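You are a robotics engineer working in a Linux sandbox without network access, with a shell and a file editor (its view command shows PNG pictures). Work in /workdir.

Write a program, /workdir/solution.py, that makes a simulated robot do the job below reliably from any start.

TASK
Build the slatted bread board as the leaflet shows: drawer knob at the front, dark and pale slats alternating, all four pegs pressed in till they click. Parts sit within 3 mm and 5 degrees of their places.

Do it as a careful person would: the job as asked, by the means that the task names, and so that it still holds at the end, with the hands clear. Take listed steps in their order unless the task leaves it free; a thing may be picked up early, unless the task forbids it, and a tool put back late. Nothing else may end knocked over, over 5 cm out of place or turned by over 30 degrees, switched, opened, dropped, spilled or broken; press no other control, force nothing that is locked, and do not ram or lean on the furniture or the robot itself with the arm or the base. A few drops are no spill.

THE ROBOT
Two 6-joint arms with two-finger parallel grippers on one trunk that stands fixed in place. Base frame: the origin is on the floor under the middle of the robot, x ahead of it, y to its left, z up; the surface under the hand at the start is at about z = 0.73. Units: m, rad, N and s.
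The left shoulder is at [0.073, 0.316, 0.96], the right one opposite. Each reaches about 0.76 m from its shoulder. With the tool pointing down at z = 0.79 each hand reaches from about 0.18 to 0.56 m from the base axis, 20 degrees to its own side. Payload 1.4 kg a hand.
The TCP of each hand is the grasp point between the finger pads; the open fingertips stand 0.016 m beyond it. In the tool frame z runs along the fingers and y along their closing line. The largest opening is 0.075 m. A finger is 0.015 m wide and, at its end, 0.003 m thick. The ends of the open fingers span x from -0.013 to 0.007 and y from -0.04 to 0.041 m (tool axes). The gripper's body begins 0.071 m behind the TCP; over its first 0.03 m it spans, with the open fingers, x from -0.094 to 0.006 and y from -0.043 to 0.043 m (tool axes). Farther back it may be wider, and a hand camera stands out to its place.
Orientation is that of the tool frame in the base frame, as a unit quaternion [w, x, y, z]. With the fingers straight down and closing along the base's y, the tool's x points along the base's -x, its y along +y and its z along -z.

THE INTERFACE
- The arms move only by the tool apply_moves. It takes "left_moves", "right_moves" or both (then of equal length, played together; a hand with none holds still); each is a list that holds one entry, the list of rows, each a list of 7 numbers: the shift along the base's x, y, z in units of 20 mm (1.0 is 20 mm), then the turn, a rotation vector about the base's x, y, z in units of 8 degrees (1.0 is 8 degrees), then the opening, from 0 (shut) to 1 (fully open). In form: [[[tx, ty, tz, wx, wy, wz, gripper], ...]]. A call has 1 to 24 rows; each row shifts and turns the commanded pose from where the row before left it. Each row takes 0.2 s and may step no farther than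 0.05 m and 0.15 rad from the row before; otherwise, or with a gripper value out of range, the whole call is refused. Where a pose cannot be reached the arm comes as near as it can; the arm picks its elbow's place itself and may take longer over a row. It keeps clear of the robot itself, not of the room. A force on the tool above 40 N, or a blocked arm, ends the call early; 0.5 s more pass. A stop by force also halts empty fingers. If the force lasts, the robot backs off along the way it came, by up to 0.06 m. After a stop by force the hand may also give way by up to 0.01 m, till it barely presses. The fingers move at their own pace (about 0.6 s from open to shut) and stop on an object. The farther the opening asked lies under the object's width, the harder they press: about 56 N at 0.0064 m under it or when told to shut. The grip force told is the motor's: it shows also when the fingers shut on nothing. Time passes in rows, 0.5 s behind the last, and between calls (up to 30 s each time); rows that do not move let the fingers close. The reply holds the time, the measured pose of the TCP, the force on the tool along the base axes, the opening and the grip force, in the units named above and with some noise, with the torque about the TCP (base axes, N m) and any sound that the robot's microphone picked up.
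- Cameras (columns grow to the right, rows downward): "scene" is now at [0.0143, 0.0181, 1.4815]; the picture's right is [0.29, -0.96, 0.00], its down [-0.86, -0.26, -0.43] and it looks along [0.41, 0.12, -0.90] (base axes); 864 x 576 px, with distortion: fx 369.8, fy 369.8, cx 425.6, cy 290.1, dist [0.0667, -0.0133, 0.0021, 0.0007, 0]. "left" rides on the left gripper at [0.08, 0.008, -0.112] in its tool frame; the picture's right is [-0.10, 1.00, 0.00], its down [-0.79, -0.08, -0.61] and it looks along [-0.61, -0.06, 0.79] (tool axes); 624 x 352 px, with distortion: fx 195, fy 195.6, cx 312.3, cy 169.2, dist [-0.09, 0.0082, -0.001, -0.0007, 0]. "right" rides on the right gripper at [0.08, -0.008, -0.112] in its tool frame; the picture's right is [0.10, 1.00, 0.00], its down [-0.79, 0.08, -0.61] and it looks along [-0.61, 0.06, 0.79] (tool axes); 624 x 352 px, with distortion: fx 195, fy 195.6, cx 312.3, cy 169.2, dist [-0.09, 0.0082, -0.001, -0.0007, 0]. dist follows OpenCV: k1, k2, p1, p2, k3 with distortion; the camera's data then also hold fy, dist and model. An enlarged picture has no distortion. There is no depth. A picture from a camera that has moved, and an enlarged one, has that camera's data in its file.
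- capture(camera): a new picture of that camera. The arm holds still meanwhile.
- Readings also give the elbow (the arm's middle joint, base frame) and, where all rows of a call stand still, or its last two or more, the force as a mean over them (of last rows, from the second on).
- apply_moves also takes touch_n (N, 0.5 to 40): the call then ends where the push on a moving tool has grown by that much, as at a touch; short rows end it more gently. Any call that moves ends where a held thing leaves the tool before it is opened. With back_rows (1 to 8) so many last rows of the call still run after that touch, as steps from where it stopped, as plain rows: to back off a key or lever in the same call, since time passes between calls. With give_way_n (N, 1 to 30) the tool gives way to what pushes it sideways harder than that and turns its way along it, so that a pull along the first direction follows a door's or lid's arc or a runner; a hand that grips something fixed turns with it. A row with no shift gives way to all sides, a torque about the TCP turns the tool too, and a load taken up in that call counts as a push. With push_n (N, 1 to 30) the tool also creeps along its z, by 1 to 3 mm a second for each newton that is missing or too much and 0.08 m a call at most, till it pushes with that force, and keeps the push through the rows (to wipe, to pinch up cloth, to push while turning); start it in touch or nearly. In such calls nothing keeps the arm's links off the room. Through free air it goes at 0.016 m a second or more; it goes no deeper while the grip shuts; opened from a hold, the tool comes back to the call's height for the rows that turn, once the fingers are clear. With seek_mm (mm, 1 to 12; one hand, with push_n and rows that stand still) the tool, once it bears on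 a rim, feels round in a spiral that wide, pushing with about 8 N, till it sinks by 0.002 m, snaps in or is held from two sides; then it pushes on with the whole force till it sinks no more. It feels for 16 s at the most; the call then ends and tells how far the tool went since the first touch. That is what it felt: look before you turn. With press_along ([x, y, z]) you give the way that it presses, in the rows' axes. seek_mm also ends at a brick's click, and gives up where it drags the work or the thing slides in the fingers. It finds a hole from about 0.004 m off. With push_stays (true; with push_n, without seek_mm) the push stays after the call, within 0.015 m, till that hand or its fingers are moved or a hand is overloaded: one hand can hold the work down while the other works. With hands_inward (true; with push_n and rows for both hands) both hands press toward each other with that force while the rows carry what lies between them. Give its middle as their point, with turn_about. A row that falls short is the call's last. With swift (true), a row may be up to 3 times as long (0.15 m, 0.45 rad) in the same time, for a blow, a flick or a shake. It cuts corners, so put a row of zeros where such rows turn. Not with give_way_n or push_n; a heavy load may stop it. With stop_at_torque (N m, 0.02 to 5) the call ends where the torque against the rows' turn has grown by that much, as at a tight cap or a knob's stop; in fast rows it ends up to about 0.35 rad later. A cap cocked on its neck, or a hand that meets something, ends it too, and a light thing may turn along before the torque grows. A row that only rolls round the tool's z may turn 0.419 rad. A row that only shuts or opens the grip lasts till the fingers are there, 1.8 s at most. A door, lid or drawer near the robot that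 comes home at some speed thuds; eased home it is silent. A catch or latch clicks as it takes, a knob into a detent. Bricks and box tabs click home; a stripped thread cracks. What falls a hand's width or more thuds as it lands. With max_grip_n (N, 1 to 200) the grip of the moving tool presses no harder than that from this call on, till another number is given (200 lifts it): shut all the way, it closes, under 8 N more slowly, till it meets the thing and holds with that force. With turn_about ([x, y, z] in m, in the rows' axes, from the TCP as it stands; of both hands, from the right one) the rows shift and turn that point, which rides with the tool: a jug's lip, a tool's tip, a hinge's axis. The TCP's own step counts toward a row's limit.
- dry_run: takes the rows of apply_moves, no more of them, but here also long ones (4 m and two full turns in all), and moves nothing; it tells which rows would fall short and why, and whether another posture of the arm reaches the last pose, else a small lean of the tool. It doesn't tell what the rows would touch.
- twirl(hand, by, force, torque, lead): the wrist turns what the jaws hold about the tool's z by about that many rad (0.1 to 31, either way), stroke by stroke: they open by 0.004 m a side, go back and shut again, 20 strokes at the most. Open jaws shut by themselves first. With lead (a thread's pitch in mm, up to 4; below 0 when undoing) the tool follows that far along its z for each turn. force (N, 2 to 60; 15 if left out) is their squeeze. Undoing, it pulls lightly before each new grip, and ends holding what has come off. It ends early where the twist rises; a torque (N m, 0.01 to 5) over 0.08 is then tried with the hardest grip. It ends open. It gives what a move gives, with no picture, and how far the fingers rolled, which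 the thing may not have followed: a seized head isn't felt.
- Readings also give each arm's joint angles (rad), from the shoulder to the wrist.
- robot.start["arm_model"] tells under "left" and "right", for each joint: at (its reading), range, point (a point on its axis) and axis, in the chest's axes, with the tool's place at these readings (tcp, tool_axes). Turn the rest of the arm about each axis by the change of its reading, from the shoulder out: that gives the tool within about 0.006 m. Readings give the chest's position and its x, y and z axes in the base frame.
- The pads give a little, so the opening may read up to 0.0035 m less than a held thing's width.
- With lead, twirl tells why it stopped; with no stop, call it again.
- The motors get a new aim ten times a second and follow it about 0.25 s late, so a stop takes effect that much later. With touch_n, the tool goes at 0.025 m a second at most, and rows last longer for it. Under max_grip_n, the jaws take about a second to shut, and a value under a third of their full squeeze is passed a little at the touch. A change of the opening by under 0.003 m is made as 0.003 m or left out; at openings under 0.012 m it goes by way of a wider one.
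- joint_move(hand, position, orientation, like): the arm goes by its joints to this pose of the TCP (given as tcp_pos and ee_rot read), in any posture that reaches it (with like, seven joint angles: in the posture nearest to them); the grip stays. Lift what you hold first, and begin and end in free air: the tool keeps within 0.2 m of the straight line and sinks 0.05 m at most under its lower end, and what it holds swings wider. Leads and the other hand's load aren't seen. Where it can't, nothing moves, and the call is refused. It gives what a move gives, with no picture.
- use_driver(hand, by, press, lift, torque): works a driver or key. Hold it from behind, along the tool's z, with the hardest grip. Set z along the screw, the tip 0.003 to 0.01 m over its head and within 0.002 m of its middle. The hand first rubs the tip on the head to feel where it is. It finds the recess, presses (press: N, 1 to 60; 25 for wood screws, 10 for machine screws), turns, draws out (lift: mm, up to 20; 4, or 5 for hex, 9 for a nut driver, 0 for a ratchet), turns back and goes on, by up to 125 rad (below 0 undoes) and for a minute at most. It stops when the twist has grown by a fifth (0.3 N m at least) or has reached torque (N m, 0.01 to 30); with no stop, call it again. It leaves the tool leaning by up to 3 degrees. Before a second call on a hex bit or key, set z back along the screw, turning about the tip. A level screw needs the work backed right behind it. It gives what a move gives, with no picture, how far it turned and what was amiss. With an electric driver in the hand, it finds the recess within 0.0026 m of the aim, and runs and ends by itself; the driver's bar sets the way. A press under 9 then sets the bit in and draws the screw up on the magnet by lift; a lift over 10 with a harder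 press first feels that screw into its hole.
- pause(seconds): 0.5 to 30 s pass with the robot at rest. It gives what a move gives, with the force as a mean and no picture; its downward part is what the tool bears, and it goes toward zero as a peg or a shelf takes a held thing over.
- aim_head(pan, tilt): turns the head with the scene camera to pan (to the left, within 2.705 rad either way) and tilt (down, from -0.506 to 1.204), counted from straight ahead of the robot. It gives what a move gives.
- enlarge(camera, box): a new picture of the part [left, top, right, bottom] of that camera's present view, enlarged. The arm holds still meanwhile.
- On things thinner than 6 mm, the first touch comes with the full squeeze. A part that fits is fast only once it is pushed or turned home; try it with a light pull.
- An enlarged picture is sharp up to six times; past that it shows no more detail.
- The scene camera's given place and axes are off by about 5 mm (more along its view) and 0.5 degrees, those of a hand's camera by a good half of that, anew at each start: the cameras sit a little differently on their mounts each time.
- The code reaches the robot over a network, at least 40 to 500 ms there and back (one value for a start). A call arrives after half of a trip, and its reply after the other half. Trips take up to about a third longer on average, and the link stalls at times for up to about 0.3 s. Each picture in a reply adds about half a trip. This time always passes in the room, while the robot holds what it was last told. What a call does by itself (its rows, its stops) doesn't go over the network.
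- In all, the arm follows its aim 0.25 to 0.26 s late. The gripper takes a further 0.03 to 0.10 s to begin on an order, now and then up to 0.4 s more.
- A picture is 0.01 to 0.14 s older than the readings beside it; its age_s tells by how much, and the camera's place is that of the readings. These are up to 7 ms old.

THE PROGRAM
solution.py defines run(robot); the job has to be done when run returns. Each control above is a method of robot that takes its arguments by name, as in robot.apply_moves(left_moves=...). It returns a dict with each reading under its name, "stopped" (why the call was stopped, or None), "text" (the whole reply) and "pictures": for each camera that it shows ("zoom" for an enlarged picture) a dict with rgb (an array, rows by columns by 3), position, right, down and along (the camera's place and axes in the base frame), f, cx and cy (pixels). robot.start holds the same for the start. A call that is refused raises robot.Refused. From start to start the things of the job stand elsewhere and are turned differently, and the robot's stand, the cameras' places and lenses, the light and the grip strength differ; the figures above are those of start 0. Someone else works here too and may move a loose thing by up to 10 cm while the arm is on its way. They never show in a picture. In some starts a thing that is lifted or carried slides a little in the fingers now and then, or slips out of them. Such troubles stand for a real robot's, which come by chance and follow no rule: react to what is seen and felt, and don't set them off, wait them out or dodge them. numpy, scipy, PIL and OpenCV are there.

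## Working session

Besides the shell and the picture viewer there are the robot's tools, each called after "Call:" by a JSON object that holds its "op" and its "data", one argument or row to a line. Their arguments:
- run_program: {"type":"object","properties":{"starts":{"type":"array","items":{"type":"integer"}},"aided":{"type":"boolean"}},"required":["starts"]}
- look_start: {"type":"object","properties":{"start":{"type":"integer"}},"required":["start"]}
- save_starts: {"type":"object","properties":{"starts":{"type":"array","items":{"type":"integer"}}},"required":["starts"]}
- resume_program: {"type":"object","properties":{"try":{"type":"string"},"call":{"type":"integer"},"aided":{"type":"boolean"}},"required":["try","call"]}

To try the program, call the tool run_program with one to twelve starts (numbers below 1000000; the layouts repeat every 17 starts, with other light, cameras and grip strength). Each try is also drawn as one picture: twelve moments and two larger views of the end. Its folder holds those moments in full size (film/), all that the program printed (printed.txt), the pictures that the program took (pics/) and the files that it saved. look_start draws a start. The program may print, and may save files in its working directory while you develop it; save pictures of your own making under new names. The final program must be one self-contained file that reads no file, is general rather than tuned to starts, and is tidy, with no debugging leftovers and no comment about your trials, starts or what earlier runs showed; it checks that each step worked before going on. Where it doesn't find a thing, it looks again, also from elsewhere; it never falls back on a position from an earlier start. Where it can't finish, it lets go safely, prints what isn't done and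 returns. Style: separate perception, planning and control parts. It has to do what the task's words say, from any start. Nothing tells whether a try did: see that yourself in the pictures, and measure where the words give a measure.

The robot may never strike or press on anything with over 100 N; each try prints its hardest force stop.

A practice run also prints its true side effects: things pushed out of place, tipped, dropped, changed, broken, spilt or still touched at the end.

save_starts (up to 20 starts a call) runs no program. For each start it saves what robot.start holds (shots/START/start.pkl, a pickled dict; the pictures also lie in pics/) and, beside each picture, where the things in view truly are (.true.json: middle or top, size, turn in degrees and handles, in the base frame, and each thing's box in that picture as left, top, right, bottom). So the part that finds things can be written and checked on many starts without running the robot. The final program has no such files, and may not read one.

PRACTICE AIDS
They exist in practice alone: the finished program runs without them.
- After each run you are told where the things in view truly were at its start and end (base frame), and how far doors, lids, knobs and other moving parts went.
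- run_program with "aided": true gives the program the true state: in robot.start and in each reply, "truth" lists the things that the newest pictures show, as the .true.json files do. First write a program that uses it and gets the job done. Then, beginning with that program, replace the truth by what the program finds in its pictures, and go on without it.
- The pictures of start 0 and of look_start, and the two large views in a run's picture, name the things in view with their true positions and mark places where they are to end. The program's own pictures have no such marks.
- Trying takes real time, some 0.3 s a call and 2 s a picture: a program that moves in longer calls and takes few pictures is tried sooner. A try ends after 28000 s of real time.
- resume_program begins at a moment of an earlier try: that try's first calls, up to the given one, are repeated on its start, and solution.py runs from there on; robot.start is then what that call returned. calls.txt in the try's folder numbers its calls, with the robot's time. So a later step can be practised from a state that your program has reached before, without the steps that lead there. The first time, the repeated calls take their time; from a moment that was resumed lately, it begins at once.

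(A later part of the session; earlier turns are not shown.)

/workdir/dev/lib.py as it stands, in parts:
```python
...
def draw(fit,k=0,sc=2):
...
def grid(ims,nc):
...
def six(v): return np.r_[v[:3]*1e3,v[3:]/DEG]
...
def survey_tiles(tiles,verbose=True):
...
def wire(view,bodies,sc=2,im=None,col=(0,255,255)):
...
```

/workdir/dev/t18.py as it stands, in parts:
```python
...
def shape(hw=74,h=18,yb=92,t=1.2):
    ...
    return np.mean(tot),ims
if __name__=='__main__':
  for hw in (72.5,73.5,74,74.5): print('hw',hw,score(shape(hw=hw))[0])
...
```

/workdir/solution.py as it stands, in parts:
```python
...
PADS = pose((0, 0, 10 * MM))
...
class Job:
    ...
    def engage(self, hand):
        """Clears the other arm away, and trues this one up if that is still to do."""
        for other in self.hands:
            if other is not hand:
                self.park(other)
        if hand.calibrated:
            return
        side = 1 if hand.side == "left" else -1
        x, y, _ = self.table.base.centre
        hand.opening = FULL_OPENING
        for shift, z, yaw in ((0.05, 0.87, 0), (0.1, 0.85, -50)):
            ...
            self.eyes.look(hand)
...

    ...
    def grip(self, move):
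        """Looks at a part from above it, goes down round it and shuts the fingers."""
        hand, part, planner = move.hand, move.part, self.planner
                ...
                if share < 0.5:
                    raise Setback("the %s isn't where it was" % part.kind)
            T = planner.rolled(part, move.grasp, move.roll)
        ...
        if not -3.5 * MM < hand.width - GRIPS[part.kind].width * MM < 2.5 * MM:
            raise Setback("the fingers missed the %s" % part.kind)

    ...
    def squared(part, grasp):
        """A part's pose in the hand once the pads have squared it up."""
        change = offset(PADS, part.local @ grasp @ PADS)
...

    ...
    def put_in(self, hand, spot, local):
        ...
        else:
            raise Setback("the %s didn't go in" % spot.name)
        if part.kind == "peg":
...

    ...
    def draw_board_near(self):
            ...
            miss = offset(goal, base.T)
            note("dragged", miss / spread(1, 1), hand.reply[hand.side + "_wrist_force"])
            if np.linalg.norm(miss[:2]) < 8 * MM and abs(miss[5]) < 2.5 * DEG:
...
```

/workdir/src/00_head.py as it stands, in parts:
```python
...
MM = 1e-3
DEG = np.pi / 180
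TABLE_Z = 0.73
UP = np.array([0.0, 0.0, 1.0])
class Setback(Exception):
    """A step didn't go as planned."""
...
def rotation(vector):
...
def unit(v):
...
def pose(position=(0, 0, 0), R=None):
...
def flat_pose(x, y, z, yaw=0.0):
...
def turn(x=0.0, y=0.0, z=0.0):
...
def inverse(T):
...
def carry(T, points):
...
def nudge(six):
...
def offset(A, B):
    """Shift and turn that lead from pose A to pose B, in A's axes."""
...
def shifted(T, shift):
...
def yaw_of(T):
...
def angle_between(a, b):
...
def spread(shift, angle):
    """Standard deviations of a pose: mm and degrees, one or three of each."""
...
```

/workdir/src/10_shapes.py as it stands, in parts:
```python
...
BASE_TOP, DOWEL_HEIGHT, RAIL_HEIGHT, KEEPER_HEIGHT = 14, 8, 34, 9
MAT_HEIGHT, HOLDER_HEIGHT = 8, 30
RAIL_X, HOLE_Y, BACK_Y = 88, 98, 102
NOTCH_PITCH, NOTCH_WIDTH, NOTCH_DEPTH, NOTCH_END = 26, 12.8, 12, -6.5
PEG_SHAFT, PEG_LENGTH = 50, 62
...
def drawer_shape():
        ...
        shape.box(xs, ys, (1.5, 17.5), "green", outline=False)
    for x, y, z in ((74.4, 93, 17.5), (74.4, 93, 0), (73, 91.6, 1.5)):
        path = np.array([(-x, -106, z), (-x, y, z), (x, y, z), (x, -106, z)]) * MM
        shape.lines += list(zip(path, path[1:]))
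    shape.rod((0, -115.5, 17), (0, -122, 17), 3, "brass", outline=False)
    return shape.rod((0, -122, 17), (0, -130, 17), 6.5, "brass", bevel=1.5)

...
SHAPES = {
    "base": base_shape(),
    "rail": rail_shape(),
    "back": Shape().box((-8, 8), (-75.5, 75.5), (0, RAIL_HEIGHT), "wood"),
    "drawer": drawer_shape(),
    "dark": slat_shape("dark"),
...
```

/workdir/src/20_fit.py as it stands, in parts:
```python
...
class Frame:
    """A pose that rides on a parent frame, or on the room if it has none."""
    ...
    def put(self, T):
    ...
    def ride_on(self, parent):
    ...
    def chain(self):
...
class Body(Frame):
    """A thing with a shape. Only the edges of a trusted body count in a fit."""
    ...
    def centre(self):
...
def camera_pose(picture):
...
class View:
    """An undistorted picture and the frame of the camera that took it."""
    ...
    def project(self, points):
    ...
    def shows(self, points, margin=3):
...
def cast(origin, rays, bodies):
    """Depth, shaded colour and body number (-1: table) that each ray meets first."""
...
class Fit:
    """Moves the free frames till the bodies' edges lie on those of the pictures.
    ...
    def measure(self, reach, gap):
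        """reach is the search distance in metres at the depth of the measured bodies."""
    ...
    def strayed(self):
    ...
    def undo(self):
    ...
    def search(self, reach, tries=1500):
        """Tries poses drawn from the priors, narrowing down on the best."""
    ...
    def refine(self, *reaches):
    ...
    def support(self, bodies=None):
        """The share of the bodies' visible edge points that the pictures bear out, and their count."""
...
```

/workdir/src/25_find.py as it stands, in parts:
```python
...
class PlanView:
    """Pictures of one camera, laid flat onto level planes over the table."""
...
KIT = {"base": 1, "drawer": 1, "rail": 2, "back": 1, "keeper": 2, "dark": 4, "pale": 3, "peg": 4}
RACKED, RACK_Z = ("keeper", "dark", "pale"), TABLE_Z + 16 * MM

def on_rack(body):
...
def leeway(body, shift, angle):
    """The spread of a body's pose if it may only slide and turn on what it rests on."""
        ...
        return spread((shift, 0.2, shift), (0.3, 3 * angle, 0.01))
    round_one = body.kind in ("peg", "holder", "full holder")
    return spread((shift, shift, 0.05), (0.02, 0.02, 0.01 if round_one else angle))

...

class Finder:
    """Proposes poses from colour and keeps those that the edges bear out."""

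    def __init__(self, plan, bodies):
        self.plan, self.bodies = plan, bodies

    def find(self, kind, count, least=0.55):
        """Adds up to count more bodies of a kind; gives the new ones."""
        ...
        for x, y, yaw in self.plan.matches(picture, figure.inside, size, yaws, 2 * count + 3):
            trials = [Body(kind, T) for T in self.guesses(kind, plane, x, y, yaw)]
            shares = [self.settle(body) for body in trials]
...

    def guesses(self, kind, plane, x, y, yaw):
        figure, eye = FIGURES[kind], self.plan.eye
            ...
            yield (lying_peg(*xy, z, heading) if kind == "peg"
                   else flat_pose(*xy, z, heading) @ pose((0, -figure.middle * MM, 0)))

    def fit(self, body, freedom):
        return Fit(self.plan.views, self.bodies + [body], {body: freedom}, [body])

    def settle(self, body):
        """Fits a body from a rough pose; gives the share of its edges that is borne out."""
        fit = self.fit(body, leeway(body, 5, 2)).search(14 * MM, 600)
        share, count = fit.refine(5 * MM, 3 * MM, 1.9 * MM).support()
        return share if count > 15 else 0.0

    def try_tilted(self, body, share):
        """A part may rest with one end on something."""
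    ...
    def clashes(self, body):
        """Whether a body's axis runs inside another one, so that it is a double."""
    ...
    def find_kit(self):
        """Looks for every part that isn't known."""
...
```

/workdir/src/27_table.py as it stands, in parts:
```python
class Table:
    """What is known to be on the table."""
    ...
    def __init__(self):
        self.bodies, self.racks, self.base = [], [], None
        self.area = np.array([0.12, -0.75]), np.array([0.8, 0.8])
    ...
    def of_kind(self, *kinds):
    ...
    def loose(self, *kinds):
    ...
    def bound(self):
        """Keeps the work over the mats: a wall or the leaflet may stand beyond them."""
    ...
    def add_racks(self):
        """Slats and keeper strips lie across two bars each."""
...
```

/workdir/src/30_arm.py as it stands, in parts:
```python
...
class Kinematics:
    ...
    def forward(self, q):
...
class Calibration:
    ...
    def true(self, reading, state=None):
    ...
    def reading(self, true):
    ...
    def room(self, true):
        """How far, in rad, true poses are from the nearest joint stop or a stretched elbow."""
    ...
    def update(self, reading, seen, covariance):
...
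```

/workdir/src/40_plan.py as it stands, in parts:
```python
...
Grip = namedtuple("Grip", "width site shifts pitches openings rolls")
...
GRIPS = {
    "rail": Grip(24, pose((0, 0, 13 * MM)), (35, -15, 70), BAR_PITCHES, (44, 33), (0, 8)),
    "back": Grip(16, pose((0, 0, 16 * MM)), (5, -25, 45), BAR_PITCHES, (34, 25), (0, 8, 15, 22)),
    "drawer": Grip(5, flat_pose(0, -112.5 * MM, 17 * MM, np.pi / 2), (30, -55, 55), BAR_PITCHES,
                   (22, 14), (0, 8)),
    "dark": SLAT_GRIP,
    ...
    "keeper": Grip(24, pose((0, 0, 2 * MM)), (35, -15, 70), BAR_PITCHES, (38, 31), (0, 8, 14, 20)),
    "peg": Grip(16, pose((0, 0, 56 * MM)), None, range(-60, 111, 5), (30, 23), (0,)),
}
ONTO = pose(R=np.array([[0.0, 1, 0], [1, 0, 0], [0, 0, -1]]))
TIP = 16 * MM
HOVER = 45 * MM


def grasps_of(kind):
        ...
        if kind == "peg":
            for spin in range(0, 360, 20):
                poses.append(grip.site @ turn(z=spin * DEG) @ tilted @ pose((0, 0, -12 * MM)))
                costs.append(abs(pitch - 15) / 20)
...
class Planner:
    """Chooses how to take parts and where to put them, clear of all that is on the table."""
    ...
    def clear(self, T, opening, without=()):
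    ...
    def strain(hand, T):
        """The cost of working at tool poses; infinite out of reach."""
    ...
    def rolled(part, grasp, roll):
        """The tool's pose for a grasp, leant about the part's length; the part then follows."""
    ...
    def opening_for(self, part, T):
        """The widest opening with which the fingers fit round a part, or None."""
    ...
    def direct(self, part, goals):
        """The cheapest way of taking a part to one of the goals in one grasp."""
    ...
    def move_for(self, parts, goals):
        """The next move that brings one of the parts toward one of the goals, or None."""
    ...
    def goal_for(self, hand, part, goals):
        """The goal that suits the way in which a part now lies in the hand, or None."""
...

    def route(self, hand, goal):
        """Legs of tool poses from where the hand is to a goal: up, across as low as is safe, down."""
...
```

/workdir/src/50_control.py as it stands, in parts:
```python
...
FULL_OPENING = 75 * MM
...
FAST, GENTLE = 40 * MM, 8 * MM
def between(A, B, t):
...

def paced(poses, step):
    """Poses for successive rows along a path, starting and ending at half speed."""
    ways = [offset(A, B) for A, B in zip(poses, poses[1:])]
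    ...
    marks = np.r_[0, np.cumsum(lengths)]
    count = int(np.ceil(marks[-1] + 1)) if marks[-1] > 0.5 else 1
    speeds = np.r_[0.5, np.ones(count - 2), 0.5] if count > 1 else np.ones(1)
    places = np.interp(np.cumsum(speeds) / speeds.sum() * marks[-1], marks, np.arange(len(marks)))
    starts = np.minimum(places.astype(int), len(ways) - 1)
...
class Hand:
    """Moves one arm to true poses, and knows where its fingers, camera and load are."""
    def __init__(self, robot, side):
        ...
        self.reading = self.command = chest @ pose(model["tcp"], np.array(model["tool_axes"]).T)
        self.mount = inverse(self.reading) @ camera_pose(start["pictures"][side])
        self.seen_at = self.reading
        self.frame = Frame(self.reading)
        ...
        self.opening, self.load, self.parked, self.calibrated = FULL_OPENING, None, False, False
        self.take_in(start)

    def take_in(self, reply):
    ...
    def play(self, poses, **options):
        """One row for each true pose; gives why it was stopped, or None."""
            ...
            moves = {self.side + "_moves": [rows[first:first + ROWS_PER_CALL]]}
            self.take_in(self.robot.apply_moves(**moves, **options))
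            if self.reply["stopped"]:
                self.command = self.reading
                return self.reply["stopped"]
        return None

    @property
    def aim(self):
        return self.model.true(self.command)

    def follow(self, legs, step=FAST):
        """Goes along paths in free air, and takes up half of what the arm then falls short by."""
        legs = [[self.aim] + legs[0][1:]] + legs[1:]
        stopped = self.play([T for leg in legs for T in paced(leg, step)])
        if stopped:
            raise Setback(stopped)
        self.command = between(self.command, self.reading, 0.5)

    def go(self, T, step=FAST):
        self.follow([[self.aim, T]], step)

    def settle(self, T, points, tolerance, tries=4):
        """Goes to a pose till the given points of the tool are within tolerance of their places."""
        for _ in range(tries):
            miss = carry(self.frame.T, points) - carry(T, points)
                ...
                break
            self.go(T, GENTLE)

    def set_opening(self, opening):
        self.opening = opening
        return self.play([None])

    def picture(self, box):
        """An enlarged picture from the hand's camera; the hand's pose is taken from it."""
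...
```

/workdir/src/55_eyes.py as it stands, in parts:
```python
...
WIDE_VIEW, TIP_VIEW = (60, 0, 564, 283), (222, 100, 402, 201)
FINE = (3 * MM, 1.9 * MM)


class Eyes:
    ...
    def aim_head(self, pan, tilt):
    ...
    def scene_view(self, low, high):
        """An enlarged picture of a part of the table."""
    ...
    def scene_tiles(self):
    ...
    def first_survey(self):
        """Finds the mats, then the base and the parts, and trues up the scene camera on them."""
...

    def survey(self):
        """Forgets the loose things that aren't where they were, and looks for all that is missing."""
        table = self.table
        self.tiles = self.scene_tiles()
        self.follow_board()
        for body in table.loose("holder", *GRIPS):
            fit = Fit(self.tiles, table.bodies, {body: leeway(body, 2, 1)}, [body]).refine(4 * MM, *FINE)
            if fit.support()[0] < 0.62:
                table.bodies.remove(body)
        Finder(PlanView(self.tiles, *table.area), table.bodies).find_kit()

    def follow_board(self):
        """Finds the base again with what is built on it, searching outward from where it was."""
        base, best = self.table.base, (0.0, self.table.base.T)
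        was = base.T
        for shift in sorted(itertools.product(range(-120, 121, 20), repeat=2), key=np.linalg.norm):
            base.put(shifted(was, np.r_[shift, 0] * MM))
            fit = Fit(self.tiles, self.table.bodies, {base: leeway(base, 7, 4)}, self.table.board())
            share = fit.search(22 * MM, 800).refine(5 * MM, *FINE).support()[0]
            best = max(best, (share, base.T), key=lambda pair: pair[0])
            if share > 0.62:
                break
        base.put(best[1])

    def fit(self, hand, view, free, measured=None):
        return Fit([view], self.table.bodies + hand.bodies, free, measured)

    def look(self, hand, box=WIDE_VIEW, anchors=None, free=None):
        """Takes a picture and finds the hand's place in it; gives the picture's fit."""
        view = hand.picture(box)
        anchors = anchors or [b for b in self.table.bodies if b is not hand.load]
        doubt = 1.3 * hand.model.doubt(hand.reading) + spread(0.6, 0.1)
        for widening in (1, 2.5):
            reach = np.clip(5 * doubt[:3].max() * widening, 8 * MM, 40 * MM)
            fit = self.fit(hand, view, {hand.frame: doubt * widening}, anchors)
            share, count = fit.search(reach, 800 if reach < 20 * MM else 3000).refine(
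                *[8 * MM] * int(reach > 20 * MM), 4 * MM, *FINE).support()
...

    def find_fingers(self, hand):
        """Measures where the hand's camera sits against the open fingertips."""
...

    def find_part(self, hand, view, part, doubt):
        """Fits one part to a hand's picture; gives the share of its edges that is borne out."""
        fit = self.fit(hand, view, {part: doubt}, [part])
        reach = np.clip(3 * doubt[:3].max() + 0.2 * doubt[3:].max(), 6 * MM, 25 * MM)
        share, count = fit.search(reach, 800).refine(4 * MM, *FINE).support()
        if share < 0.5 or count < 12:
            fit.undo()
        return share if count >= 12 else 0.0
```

View /workdir/tmp/a.png

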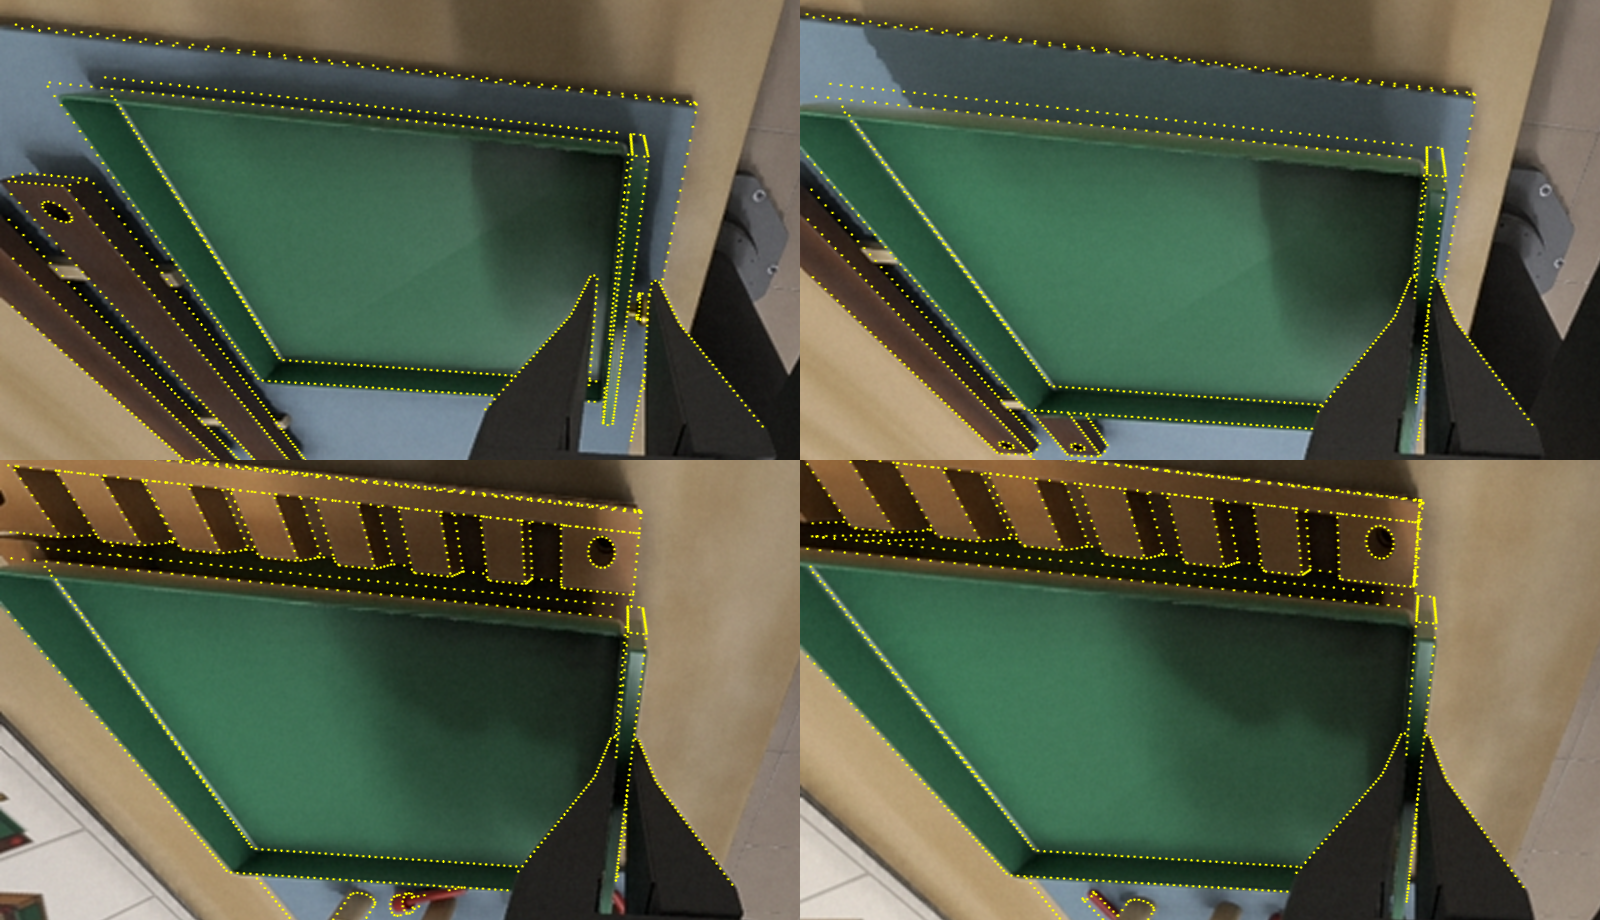

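```bash
cd /workdir/dev && cat > t24.py <<'E'
from lib import *
ims=[]
for run in ('008_start2','008_start0'):
    st,L=pickle.load(open(f'/workdir/runs/{run}/log.pkl','rb'))
    t=[r['pictures']['zoom'] for n,k,r in L if n=='enlarge' and k['camera']=='scene'][1:5]
    cam,views,B,f=survey_tiles(t,False)
    d=[b for b in B if b.kind=='drawer'][0]; print(d.centre*1e3,f.support([d]),six(f.strayed()[:6]))
    v=max(views,key=lambda v:v.shows(d.probes).mean()); uv=v.project(d.corners)[0]; a=np.maximum((uv.min(0)-12)*3,0).astype(int); b=((uv.max(0)+12)*3).astype(int)
    ims.append(wire(v,B,3)[a[1]:b[1],a[0]:b[0]])
S=pickle.load(open('/workdir/tmp/drawer.pkl','rb'))
run,k,(v,tb,hb,hf,load)=S[1]
d=tb.of_kind('drawer')[0]; d.shape=SHAPES['drawer']; d.local=d.local@pose((-0.0037,0,0)); hf.local=hf.local@nudge(spread((0,0,-3.3),(-.56,-.29,0)))
f=Fit([v],tb.bodies+hb,{hf:spread(3,.7)}); f.measure(2*MM,7)
cv2.imwrite('/workdir/tmp/a.png',grid([grid(ims,2),draw(f)[:600]],1))
E
python3 t24.py
```

```text
[ 335.34 -333.18  755.01] (np.float64(0.8508064516129032), 496) [ 0.58  0.28 -0.41  0.02 -0.04  0.01]
[ 335.86 -204.9   755.04] (np.float64(0.8306451612903226), 496) [-0.05 -0.53 -0.67 -0.04  0.01 -0.  ]
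```

View /workdir/tmp/a.png

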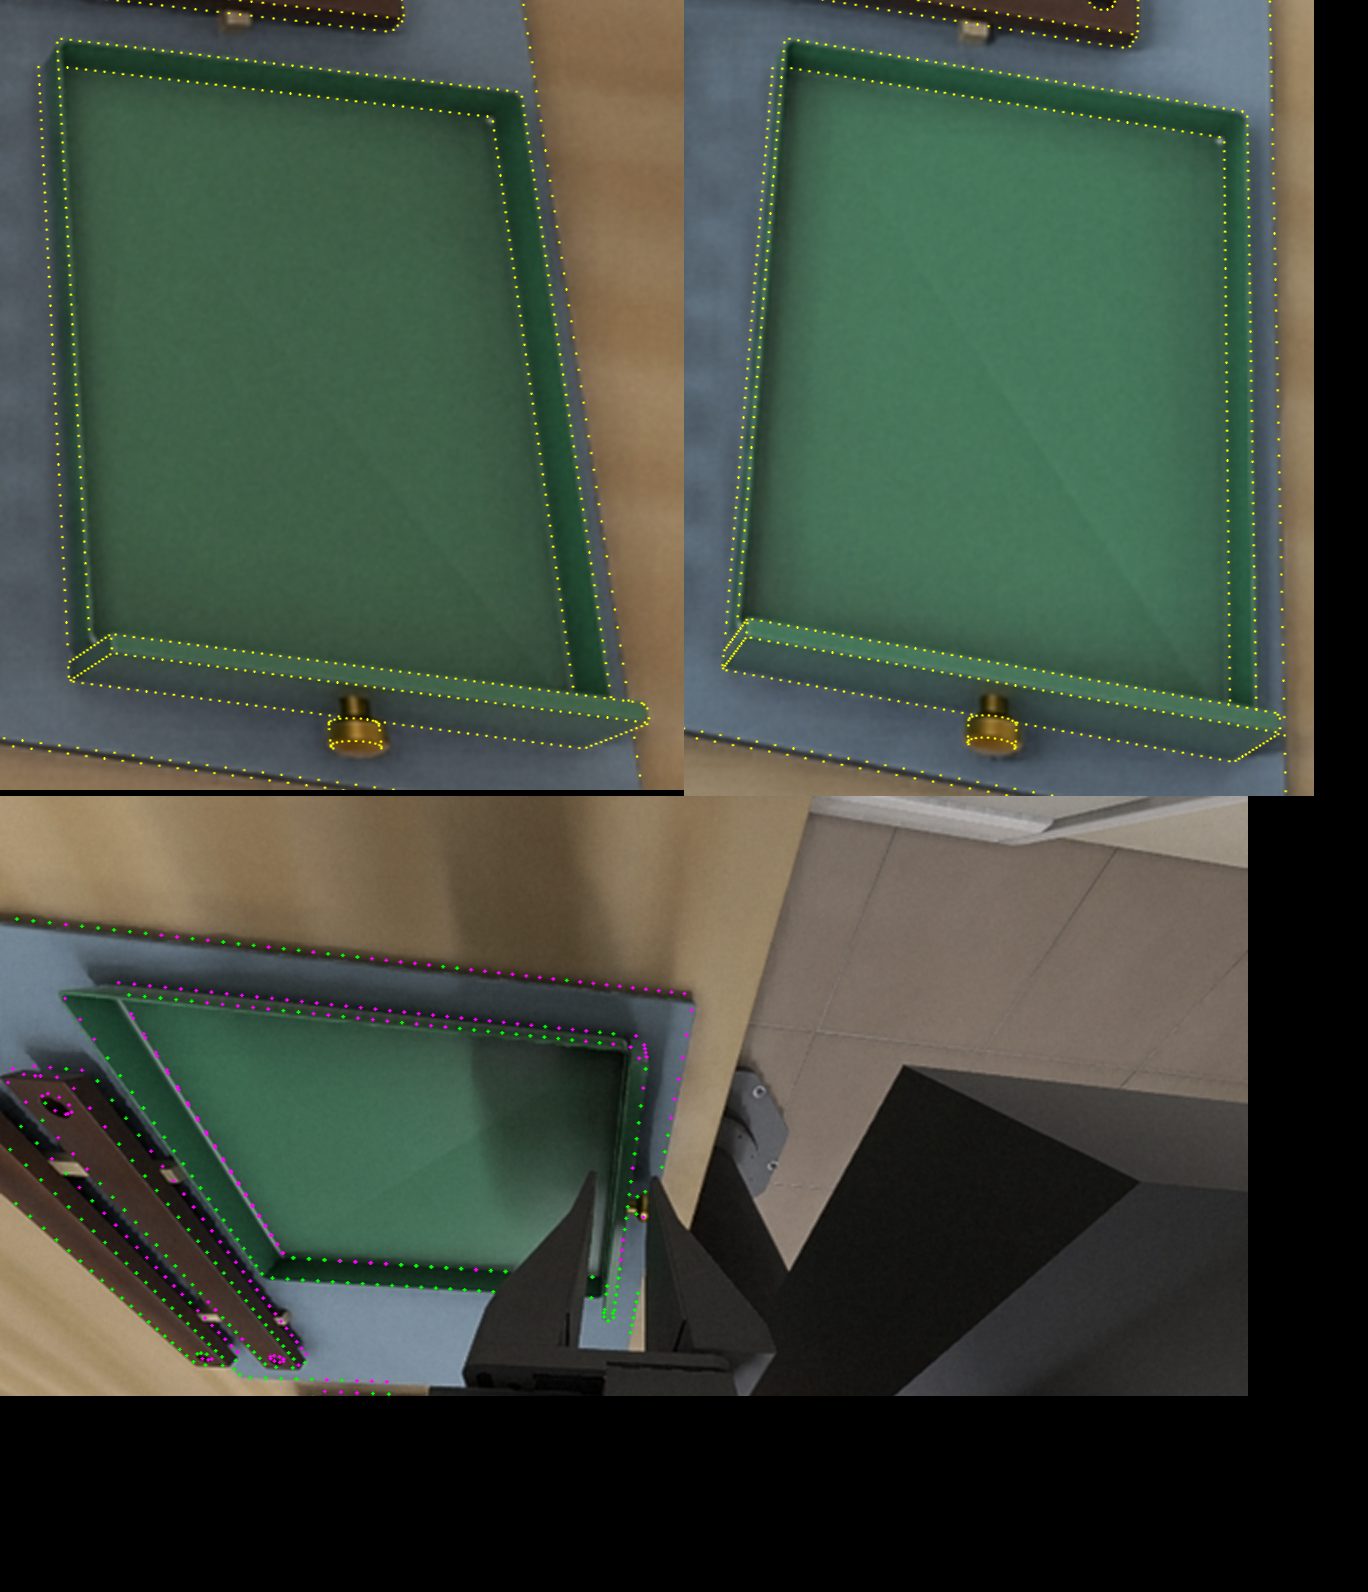

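```bash
cd /workdir && mkdir -p bak && cp -r src bak/src_a && cat > dev/ed.py <<'E'
def sub(f,a,b):
    f='/workdir/src/'+f; s=open(f).read(); assert s.count(a)==1,(f,a,s.count(a)); open(f,'w').write(s.replace(a,b))
def cut(f,a,b,new):
    """replace from the start of a up to the start of b (None: end of file)"""
    f='/workdir/src/'+f; s=open(f).read(); assert s.count(a)==1,(f,a,s.count(a)); i=s.index(a); j=len(s) if b is None else s.index(b,i+1)
    open(f,'w').write(s[:i]+new+s[j:])
E
cd dev && python3 - <<'E'
from ed import *
sub('10_shapes.py',"((74.4, 93, 17.5), (74.4, 93, 0), (73, 91.6, 1.5))","((74.4, 93, 17.5), (73, 91.6, 1.5))")
sub('10_shapes.py','(0, -115.5, 17), (0, -122, 17), 3,','(0, -115.5, 16), (0, -122, 16), 3,')
sub('10_shapes.py','(0, -122, 17), (0, -130, 17), 6.5,','(0, -122, 16), (0, -130, 16), 7,')

# ---- finder
sub('25_find.py','class Finder:','''def heights(bodies, xy):
    """The height of the highest thing at each of some places."""
    above = np.r_[xy.mean(0), TABLE_Z + 50]
    rays = np.c_[xy, np.full(len(xy), TABLE_Z)] - above
    return above[2] + cast(above, rays, bodies)[0] * rays[:, 2]


def resting(bodies, kind, x, y, yaw, roll=0.0):
    """The pose in which a part, rolled about its length, comes to lie on what is there."""
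    corners = carry(turn(y=roll), SHAPES[kind].corners)
    low, high = corners.min(0), corners.max(0)
    across, along = np.meshgrid(np.linspace(-0.45, 0.45, 3) * (high - low)[0],
                                np.linspace(-0.49, 0.49, 61) * (high - low)[1])
    xy = np.c_[across.ravel(), along.ravel()] @ rotation(UP * yaw)[:2, :2].T + (x, y)
    under = heights(bodies, xy).reshape(along.shape).max(1)
    slopes = np.linspace(-0.4, 0.4, 161)
    levels = (under - slopes[:, None] * along[:, 0]).max(1)
    k = np.argmin(levels + 1e-3 * np.abs(slopes))
    return (flat_pose(x, y, levels[k], yaw) @ turn(x=np.arctan(slopes[k]))
            @ pose((-(low[0] + high[0]) / 2, -(low[1] + high[1]) / 2, -low[2])) @ turn(y=roll))


class Finder:''')
cut('25_find.py','    def __init__(self, plan, bodies):','    def find(self','''    def __init__(self, plan, bodies, racks=()):
        self.plan, self.bodies, self.racks = plan, bodies, list(racks)

''')
cut('25_find.py','            trials = [Body(kind, T) for T in self.guesses','    def guesses','''            found += self.try_poses(kind, self.guesses(kind, plane, x, y, yaw), least)
            if len(found) == count:
                break
        return found

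    def find_near(self, lost, least=0.6):
        """Looks round the place where a part was last known to be."""
        kind, (x, y, _), yaw = lost.kind, lost.centre, yaw_of(lost.T)
        if kind == "peg":
            return []
        under = self.bodies + self.racks
        for step in (0, 1):
            poses = []
            for across, along, swing in itertools.product(range(-step, step + 1), repeat=3):
                xy = (x, y) + rotation(UP * yaw)[:2, :2] @ (across * 16 * MM, along * 16 * MM)
                poses += [resting(under, kind, *xy, yaw + swing * 8 * DEG, roll * DEG)
                          for roll in TIPPED.get(kind, (0,))]
            found = self.try_poses(kind, poses + [lost.T], least + 0.12 * (1 - step))
            if found:
                return found
        return []

    def try_poses(self, kind, poses, least):
        """Adds a body at the pose that is borne out best, if that is good enough."""
        trials = [Body(kind, T) for T in poses]
        shares = [self.settle(body) for body in trials]
        best = np.argmax([s + 0.1 * on_rack(b) for s, b in zip(shares, trials)])
        body, share = trials[best], shares[best]
        if 0.3 < share < 0.8 and kind in KIT and kind != "base":
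            share = self.try_tilted(body, share)
        if share < least or self.clashes(body):
            return []
        self.bodies.append(body)
        return [body]

''')
sub('25_find.py','''                   else flat_pose(*xy, z, heading) @ pose((0, -figure.middle * MM, 0)))
''','''                   else flat_pose(*xy, z, heading) @ pose((0, -figure.middle * MM, 0)))
        if self.racks and kind in KIT and kind not in ("base", "peg"):
            for quarter, roll in itertools.product(figure.quarters, TIPPED.get(kind, (0,))):
                xy = x, y
                for _ in range(3):
                    T = resting(self.bodies + self.racks, kind, *xy, yaw + quarter * np.pi / 2, roll * DEG)
                    z = T[2, 3] + figure.height * MM
                    xy = eye[:2] + ((x, y) - eye[:2]) * (z - eye[2]) / (plane - eye[2])
                yield T
''')
sub('25_find.py','RACKED, RACK_Z =','TIPPED = {"rail": (0, 90, -90), "back": (0, 90)}\nRACKED, RACK_Z =')
sub('25_find.py','''    round_one = body.kind in ("peg", "holder", "full holder")
    return spread((shift, shift, 0.05), (0.02, 0.02, 0.01 if round_one else angle))''','''    if body.kind in ("peg", "holder", "full holder"):
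        angle = 0.01
    upward = np.abs(body.T[2, :3]) > 0.7
    return spread(np.where(upward, 0.05, shift), np.where(upward, angle, 0.02))''')

# ---- hand
cut('50_control.py','            self.take_in(self.robot.apply_moves','    @property','''            self.take_in(self.robot.apply_moves(**moves, **options))
            if self.reply["stopped"] or "push_n" in options:
                self.command = self.reading
            self.mind_load()
            if self.reply["stopped"]:
                return self.reply["stopped"]
        return None

    def mind_load(self):
        part = self.load
        if part and (self.width < (GRIPS[part.kind].width - 4) * MM
                     or "left the tool" in (self.reply["stopped"] or "")):
            part.ride_on(None)
            self.load = None
            raise Setback("the %s slipped out of the fingers" % part.kind)

    def trace(self, poses, step=GENTLE):
        """Goes through poses that may bring it into light touch with the work."""
        path = [self.aim] + list(poses)
        stopped = self.play([T for leg in zip(path, path[1:]) for T in paced(leg, step, ease=False)])
        if stopped:
            raise Setback(stopped)

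''')
sub('50_control.py','''def paced(poses, step):
    """Poses for successive rows along a path, starting and ending at half speed."""''','''def paced(poses, step, ease=True):
    """Poses for successive rows along a path; eased, it starts and ends at half speed."""''')
sub('50_control.py','''    count = int(np.ceil(marks[-1] + 1)) if marks[-1] > 0.5 else 1
    speeds = np.r_[0.5, np.ones(count - 2), 0.5] if count > 1 else np.ones(1)
''','''    speeds = np.ones(int(np.ceil(marks[-1])))
    if ease and marks[-1] > 0.5:
        speeds = np.r_[0.5, speeds[1:], 0.5]
''')
sub('50_control.py','''        self.command = between(self.command, self.reading, 0.5)

    def go''','''        self.shortfall = np.linalg.norm(self.command[:3, 3] - self.reading[:3, 3])
        self.command = between(self.command, self.reading, 0.5)

    def go''')
sub('50_control.py','''            self.go(T, GENTLE)

''','''            self.go(T, GENTLE)
            if self.shortfall > 8 * MM:
                raise Setback("something holds the %s hand back" % self.side)

''')
sub('50_control.py','''        self.take_in(start)
''','''        self.shortfall = 0.0
        self.take_in(start)
''')

# ---- eyes
cut('55_eyes.py','    def survey(self):','    def follow_board','''    def survey(self):
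        """Forgets the loose things that aren't where they were, and looks for all that is missing."""
        table = self.table
        for body in table.loose("holder", *GRIPS):
            fit = Fit(self.tiles, table.bodies, {body: leeway(body, 2, 1)}, [body]).refine(4 * MM, *FINE)
            if fit.support()[0] < 0.62:
                note("gone", body.kind, fit.support(), body.centre / MM)
                fit.undo()
                table.bodies.remove(body)
                table.lost += [body] if body.kind in KIT else []
        finder = Finder(PlanView(self.tiles, *table.area), table.bodies, table.racks)
        before = list(table.bodies)
        for body in table.lost:
            if finder.count(body.kind) < KIT[body.kind]:
                finder.find_near(body, 0.7)
        finder.find_kit()
        table.lost = [b for b in table.lost if finder.count(b.kind) < KIT[b.kind]]
        for b in table.bodies:
            if b not in before:
                note("found", b.kind, b.centre / MM, yaw_of(b.T) / DEG, b.T[2, :3] / DEG)

    def view_table(self, whole):
        """New pictures of the board, or of all the table."""
        corners = self.table.base.corners[:, :2]
        self.tiles = (self.scene_tiles() if whole else
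                      [self.scene_view(corners.min(0) - 0.03, corners.max(0) + 0.02)])
        return self.follow_board(120 if whole else 0)

    def stray_of(self, part):
        """How far a part of the board is seen to lie from where it is thought to."""
        fit = Fit(self.tiles, self.table.bodies, {part: leeway(part, 3, 1)}, [part])
        share = fit.search(9 * MM, 600).refine(4 * MM, *FINE).support()[0]
        note("check", part.kind, share, fit.strayed()[[0, 1, 5]] / spread(1, 1)[[0, 1, 5]])
        return share

''')
sub('55_eyes.py','def follow_board(self):','def follow_board(self, farthest):')
sub('55_eyes.py','''        for shift in sorted(itertools.product(range(-120, 121, 20), repeat=2), key=np.linalg.norm):''','''        steps = range(-farthest, farthest + 1, 20)
        for shift in sorted(itertools.product(steps, repeat=2), key=np.linalg.norm):''')
sub('55_eyes.py','''        base.put(best[1])
''','''        base.put(best[1] if best[0] > 0.45 else was)
        note("board", best[0], offset(was, base.T) / spread(1, 1))
        return best[0] > 0.45
''')
cut('55_eyes.py','    def look(self','    def find_fingers','''    def look(self, hand, box=WIDE_VIEW, without=()):
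        """Takes a picture and finds the hand's place from what it shows."""
        view = hand.picture(box)
        anchors = [b for b in self.table.bodies
                   if b is not hand.load and b not in without and view.shows(b.probes).any()]
        doubt = 1.3 * hand.model.doubt(hand.reading) + spread(0.6, 0.1)
        for widening in (1, 2.5):
            reach = np.clip(5 * doubt[:3].max() * widening, 8 * MM, 40 * MM)
            fit = self.fit(hand, view, {hand.frame: doubt * widening}, anchors)
            share, count = fit.search(reach, 800 if reach < 20 * MM else 3000).refine(
                *[8 * MM] * int(reach > 20 * MM), 4 * MM, *FINE).support()
            if share > 0.55 and count > 40:
                break
            note("look?", share, count, fit.strayed() / spread(1, 1))
            fit.undo()
        else:
            raise Setback("the %s camera doesn't show what it should" % hand.side)
        roots = dict.fromkeys(b.chain()[-1] for b in anchors)
        free = {b: leeway(b, 1.5 if b is self.table.base else 1, 0.3) for b in roots}
        fit = self.fit(hand, view, {hand.frame: doubt * widening, **free}, anchors).refine(*FINE)
        seen = hand.frame.T
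        fit.undo()
        hand.model.update(hand.reading, seen, fit.covariance[:6, :6])
        hand.frame.local = hand.model.true(hand.reading)
        return view

    def close_box(self, hand, points):
        """The part of a hand camera's picture that holds some points."""
        uv = View(hand.lens, hand.camera).project(points)[0]
        middle, size = (uv.min(0) + uv.max(0)) / 2, np.array(hand.lens["rgb"].shape[1::-1])
        half = np.clip((np.ptp(uv, axis=0) / size).max() + 0.1, 0.4, 0.8) * size / 2
        middle = np.clip(middle, half, size - half)
        return np.r_[middle - half, middle + half].tolist()

''')
cut('55_eyes.py','    def find_part(self',None,'''    def find_part(self, hand, view, part, doubt):
        """Fits a part, with what rides on it, to a hand's picture; tells if that bears it out."""
        fit = self.fit(hand, view, {part: doubt}, [b for b in self.table.bodies if part in b.chain()])
        reach = np.clip(3 * doubt[:3].max() + 0.2 * doubt[3:].max(), 6 * MM, 25 * MM)
        share, count = fit.search(reach, 800).refine(4 * MM, *FINE).support()
        note("seen", part.kind, share, count, fit.strayed() / spread(1, 1))
        if share < 0.5 or count < 10:
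            fit.undo()
        return share >= 0.5 and count >= 10

    def find_load(self, hand, view, doubt):
        """Measures how a part lies in the hand; tells if it could."""
        part, hold = hand.load, Frame(PADS, hand.frame)
        part.ride_on(hold)
        found = False
        for widened in (doubt, spread((8, 0.6, 4), (1, 7, 1))):
            fit = self.fit(hand, view, {hold: widened}, [part])
            reach = np.clip(2.5 * widened[0] + 0.2 * widened[4], 5 * MM, 30 * MM)
            share, count = fit.search(reach, 800).refine(4 * MM, *FINE).support()
            note("held", share, count, fit.strayed() / spread(1, 1))
            found = share > 0.55 and count > 10
            if found:
                break
            fit.undo()
        part.ride_on(hand.frame)
        return found


''')
sub('55_eyes.py','FINE = (3 * MM, 1.9 * MM)\n','FINE = (3 * MM, 1.9 * MM)\nPADS = pose((0, 0, 10 * MM))\n')
sub('50_control.py','''        self.mount = inverse(self.reading) @ camera_pose(start["pictures"][side])
''','''        self.lens = start["pictures"][side]
        self.mount = inverse(self.reading) @ camera_pose(self.lens)
''')
sub('27_table.py','self.bodies, self.racks, self.base = [], [], None','self.bodies, self.racks, self.lost, self.base = [], [], [], None')

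# ---- planner
sub('40_plan.py','''            for spin in range(0, 360, 20):
                poses.append(grip.site @ turn(z=spin * DEG) @ tilted @ pose((0, 0, -12 * MM)))''','''            depth = (2.7 if 25 <= abs(pitch) < 65 else 4.5) * MM
            for spin in range(0, 360, 20):
                poses.append(grip.site @ turn(z=spin * DEG) @ tilted @ pose((0, 0, depth - TIP)))''')
sub('40_plan.py','Grip(5, flat_pose(0, -112.5 * MM, 17 * MM, np.pi / 2)','Grip(6, flat_pose(0, -112.75 * MM, 19.5 * MM, np.pi / 2)')
sub('40_plan.py','range(-60, 111, 5)','range(-90, 96, 5)')
sub('40_plan.py','''    def route(self, hand, goal):''','''    def press_for(self, peg):
        """The hand and the tool's pose, as upright as can be, for shut fingertips on a peg's head."""
        head, options = carry(peg.T, (0, 0, PEG_LENGTH * MM)), []
        for hand, lean, yaw in itertools.product(self.hands, range(0, 31, 3), range(0, 360, 20)):
            sideways = unit(np.cross(head - hand.model.kinematics.foot, UP))
            T = pose(head) @ turn(*sideways * lean * DEG) @ turn(z=yaw * DEG) @ ONTO @ pose(-FINGERTIP)
            options.append((self.strain(hand, T) + lean / 2 + 1.5 * hand.parked, hand, T))
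        for cost, hand, T in sorted(options, key=lambda option: option[0]):
            if np.isfinite(cost) and self.clear(T, 0.0, [peg]):
                return hand, T
        raise Setback("no hand can press the peg")

    def route(self, hand, goal):''')
sub('40_plan.py','TIP = 16 * MM\n','TIP = 16 * MM\nFINGERTIP = np.array([0.6, 0, 15.5]) * MM\n')
E
cat > /workdir/src/60_skills.py <<'E'
# ---------------------------------------------------------------------------
# Control: taking, fitting, sliding and pressing parts
# ---------------------------------------------------------------------------

PARKING = {"left": (0.45, -0.5, 1.45, 1.25, 0, 0), "right": (0, -0.5, 1.45, 1.25, 0, 0)}
TOOL_DOWN = turn(y=np.pi)

# A gate is a rim that a part has to pass, so many mm over its seat, with the way through it.
# Each stage gives the place of the part's lowest corner (mm across, along and over the rim)
# and how far the part is tipped toward that corner (degrees along and across). The corner
# goes in first and slides up to the walls, which then guide the rest.
Gate = namedtuple("Gate", "rim stages")
STRAIGHT = [(0, 0, 1.5, 0, 0), (0, 0, -4, 0, 0)]
END_FIRST = [(0, -2.5, 2, 2.5, 0), (0, -2.5, -4, 2.5, 0), (0, 2.5, -4, 2.5, 0), (0, 2.5, -6, 0, 0)]
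SIDE_FIRST = [(0, -4, 3, 4, 0), (0, -4, -5, 4, 0), (0, 5, -5, 4, 0), (0, 5, -7, 0, 0), (0, 2, -12, 0, 0)]
CORNER_FIRST = [(-2, -2.5, 1.5, 2, 12), (-2, -2.5, -3, 2, 12), (-2, 2.5, -3, 2, 12), (-2, 2.5, -3.5, 0, 12),
                (2.5, 2, -4, 0, 12), (2, 1.5, -5, 0, 0), (0.5, 0.5, -6.5, 0, 0)]
PEG_SHORT = 18
GATES = {
    "rail": [Gate(DOWEL_HEIGHT, STRAIGHT)],
    "back": [Gate(RAIL_HEIGHT, END_FIRST), Gate(DOWEL_HEIGHT, STRAIGHT)],
    "drawer": [Gate(RAIL_HEIGHT, SIDE_FIRST)],
    "dark": [Gate(NOTCH_DEPTH, CORNER_FIRST)],
    "pale": [Gate(NOTCH_DEPTH, CORNER_FIRST)],
    "keeper": [Gate(0, STRAIGHT[:1])],
    "peg": [Gate(PEG_SHAFT - PEG_SHORT, STRAIGHT)],
}


def ends_of(part):
    """The middles of the two ends of a part's underside, or a peg's tip, in its own frame."""
    if part.kind == "peg":
        return np.zeros((1, 3))
    low, high = part.shape.bounds
    along = np.abs(GRIPS[part.kind].site[:3, 1]) * (high - low) / 2
    return (low + high) / 2 * (1, 1, 0) + np.array([-along, along])


def miss_of(part, goal):
    """How far a part's ends are from their places at a goal, in the room's axes."""
    return carry(part.T, ends_of(part)) - carry(goal, ends_of(part))


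class Skills:
    def __init__(self, hands, table, eyes, planner):
        self.hands, self.table, self.eyes, self.planner = hands, table, eyes, planner
        self.came_from = None

    def travel(self, hand, goal):
        hand.follow(self.planner.route(hand, goal))

    def park(self, hand):
        if not hand.parked:
            self.travel(hand, hand.model.true(hand.model.kinematics.forward(np.array(PARKING[hand.side]))))
            hand.parked = True

    def engage(self, hand):
        """Clears the other arm away, and trues this one up if that is still to do."""
        for other in self.hands:
            if other is not hand:
                self.park(other)
        if hand.calibrated:
            return
        side = 1 if hand.side == "left" else -1
        x, y, _ = self.table.base.centre
        hand.opening = FULL_OPENING
        for shift, z, yaw in ((0.05, 0.87, 0), (0.1, 0.85, -50)):
            goal = flat_pose(min(x - 0.07, 0.42), y + side * shift, z, side * yaw * DEG) @ TOOL_DOWN
            while hand.model.room(goal) < 0.1:
                goal = shifted(goal, 0.01 * unit(hand.model.kinematics.foot - goal[:3, 3]) * (1, 1, 0))
            self.travel(hand, goal)
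            self.eyes.look(hand)
            if not hand.calibrated and self.eyes.find_fingers(hand):
                hand.calibrated = True
                self.eyes.look(hand)

    def withdraw(self, hand):
        """From wherever a step was broken off: puts back what the hand holds, and parks it."""
        if hand.parked:
            return
        hand.command = hand.reading
        if not hand.load and hand.opening == 0 and hand.width > 3 * MM:
            hand.set_opening(min(hand.width + 6 * MM, FULL_OPENING))
        if hand.frame.T[2, 3] < TABLE_Z + 0.12:
            hand.go(shifted(hand.aim, UP * 35 * MM), 12 * MM)
        if hand.load:
            self.put_down(hand, self.came_from)
        self.park(hand)

    # -- taking -------------------------------------------------------------

    def grip(self, move):
        """Looks at a part from above it, goes down round it and shuts the fingers."""
        hand, part, planner = move.hand, move.part, self.planner
        self.engage(hand)
        T = planner.rolled(part, move.grasp, move.roll)
        hand.opening = planner.opening_for(part, T) or GRIPS[part.kind].openings[-1] * MM
        self.travel(hand, shifted(T, UP * HOVER))
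        low = part.corners[:, 2].max() + 5 * MM - carry(T, (0, 0, TIP))[2]
        subject = part.chain()[-1]
        for height, shift in ((low, 3), (0, 1)):
            view = self.eyes.look(hand)
            level = subject.kind == "peg" or np.abs(subject.T[2, :3]).max() > 0.9999
            doubt = leeway(subject, shift, 0.6 * shift) if level else spread(shift, 0.5 * shift)
            if not self.eyes.find_part(hand, view, subject, doubt):
                raise Setback("the %s isn't where it was" % part.kind)
            T = planner.rolled(part, move.grasp, move.roll)
            hand.go(shifted(T, UP * height), 12 * MM)
        hand.settle(T, PADS[None, :3, 3], 1.2 * MM, 2)
        hand.set_opening(0.0)
        note("shut", hand.width / MM, offset(T, hand.frame.T) / spread(1, 1))
        if not -3.5 * MM < hand.width - GRIPS[part.kind].width * MM < 2.5 * MM:
            raise Setback("the fingers missed the %s" % part.kind)

    def take(self, move):
        hand, part = move.hand, move.part
        self.grip(move)
        self.came_from = part.T
        part.ride_on(hand.frame)
        part.local = self.squared(part, move.grasp)
        hand.load = part
        start = hand.aim
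        slow = 32 * MM if part.kind == "peg" else 10 * MM
        hand.follow([[start, shifted(start, UP * slow)], [shifted(start, UP * slow), shifted(start, UP * HOVER)]],
                    14 * MM)
        self.eyes.find_load(hand, self.eyes.look(hand), spread((2, 0.6, 1.2), (1 + abs(move.roll) / 3, 1.2, 0.6)))

    @staticmethod
    def squared(part, grasp):
        """A part's pose in the hand once the pads have squared it up."""
        change = offset(PADS, part.local @ grasp @ PADS)
        if part.kind == "peg":
            change[3:] = 0
        return PADS @ nudge(change * (1, 0, 1, 0, 1, 0)) @ inverse(PADS) @ inverse(grasp)

    # -- putting ------------------------------------------------------------

    def bring(self, hand, T, tolerance, tries):
        """Holds the load at a pose in free air."""
        part = hand.load
        hand.settle(T @ inverse(part.local), carry(part.local, ends_of(part)), tolerance, tries)

    def lead(self, hand, poses, step=3 * MM):
        hand.trace([T @ inverse(hand.load.local) for T in poses], step)

    def let_go(self, hand, parent):
        part = hand.load
        part.ride_on(parent)
        hand.load = None
        hand.set_opening((GRIPS[part.kind].width + 6) * MM)
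        rise = max(part.corners[:, 2].max() + 8 * MM - carry(hand.frame.T, (0, 0, TIP))[2], 15 * MM)
        hand.go(shifted(hand.aim, UP * rise), 10 * MM)
        return part

    def put_down(self, hand, rest):
        part = hand.load
        if part.kind == "peg" and rest[2, 2] > 0.9:
            return self.put_in_holder(hand, rest)
        self.travel(hand, shifted(rest, UP * 20 * MM) @ inverse(part.local))
        self.eyes.find_load(hand, self.eyes.look(hand), spread((1.5, 0.3, 1), (0.3, 1, 0.3)))
        self.bring(hand, shifted(rest, UP * 3 * MM), 1.5 * MM, 2)
        self.lead(hand, [shifted(rest, UP * -MM)])
        self.let_go(hand, None).put(rest)

    def put_in_holder(self, hand, rest):
        holder = min(self.table.of_kind("holder"), key=lambda b: np.linalg.norm(b.T[:3, 3] - rest[:3, 3]))
        seat = pose(UP * 12 * MM, inverse(holder.T) @ rest)
        self.insert(hand, holder, seat, [Gate(HOLDER_HEIGHT - 12, STRAIGHT)])
        self.let_go(hand, None).put(holder.T)

    def way_in(self, hand, goal, gate):
        """The load's poses at the stages of a gate; the end at the hand's camera goes first."""
        part = hand.load
        if part.kind == "peg":
            return [shifted(goal, UP * (gate.rim + stage[2]) * MM) for stage in gate.stages]
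        axes = pose(R=GRIPS[part.kind].site)
        half = np.abs(carry(inverse(axes), part.shape.corners)).max(0)
        end = np.sign(carry(inverse(part.T @ axes), hand.camera.T[:3, 3])[1])
        ways = []
        for side in (1, -1):
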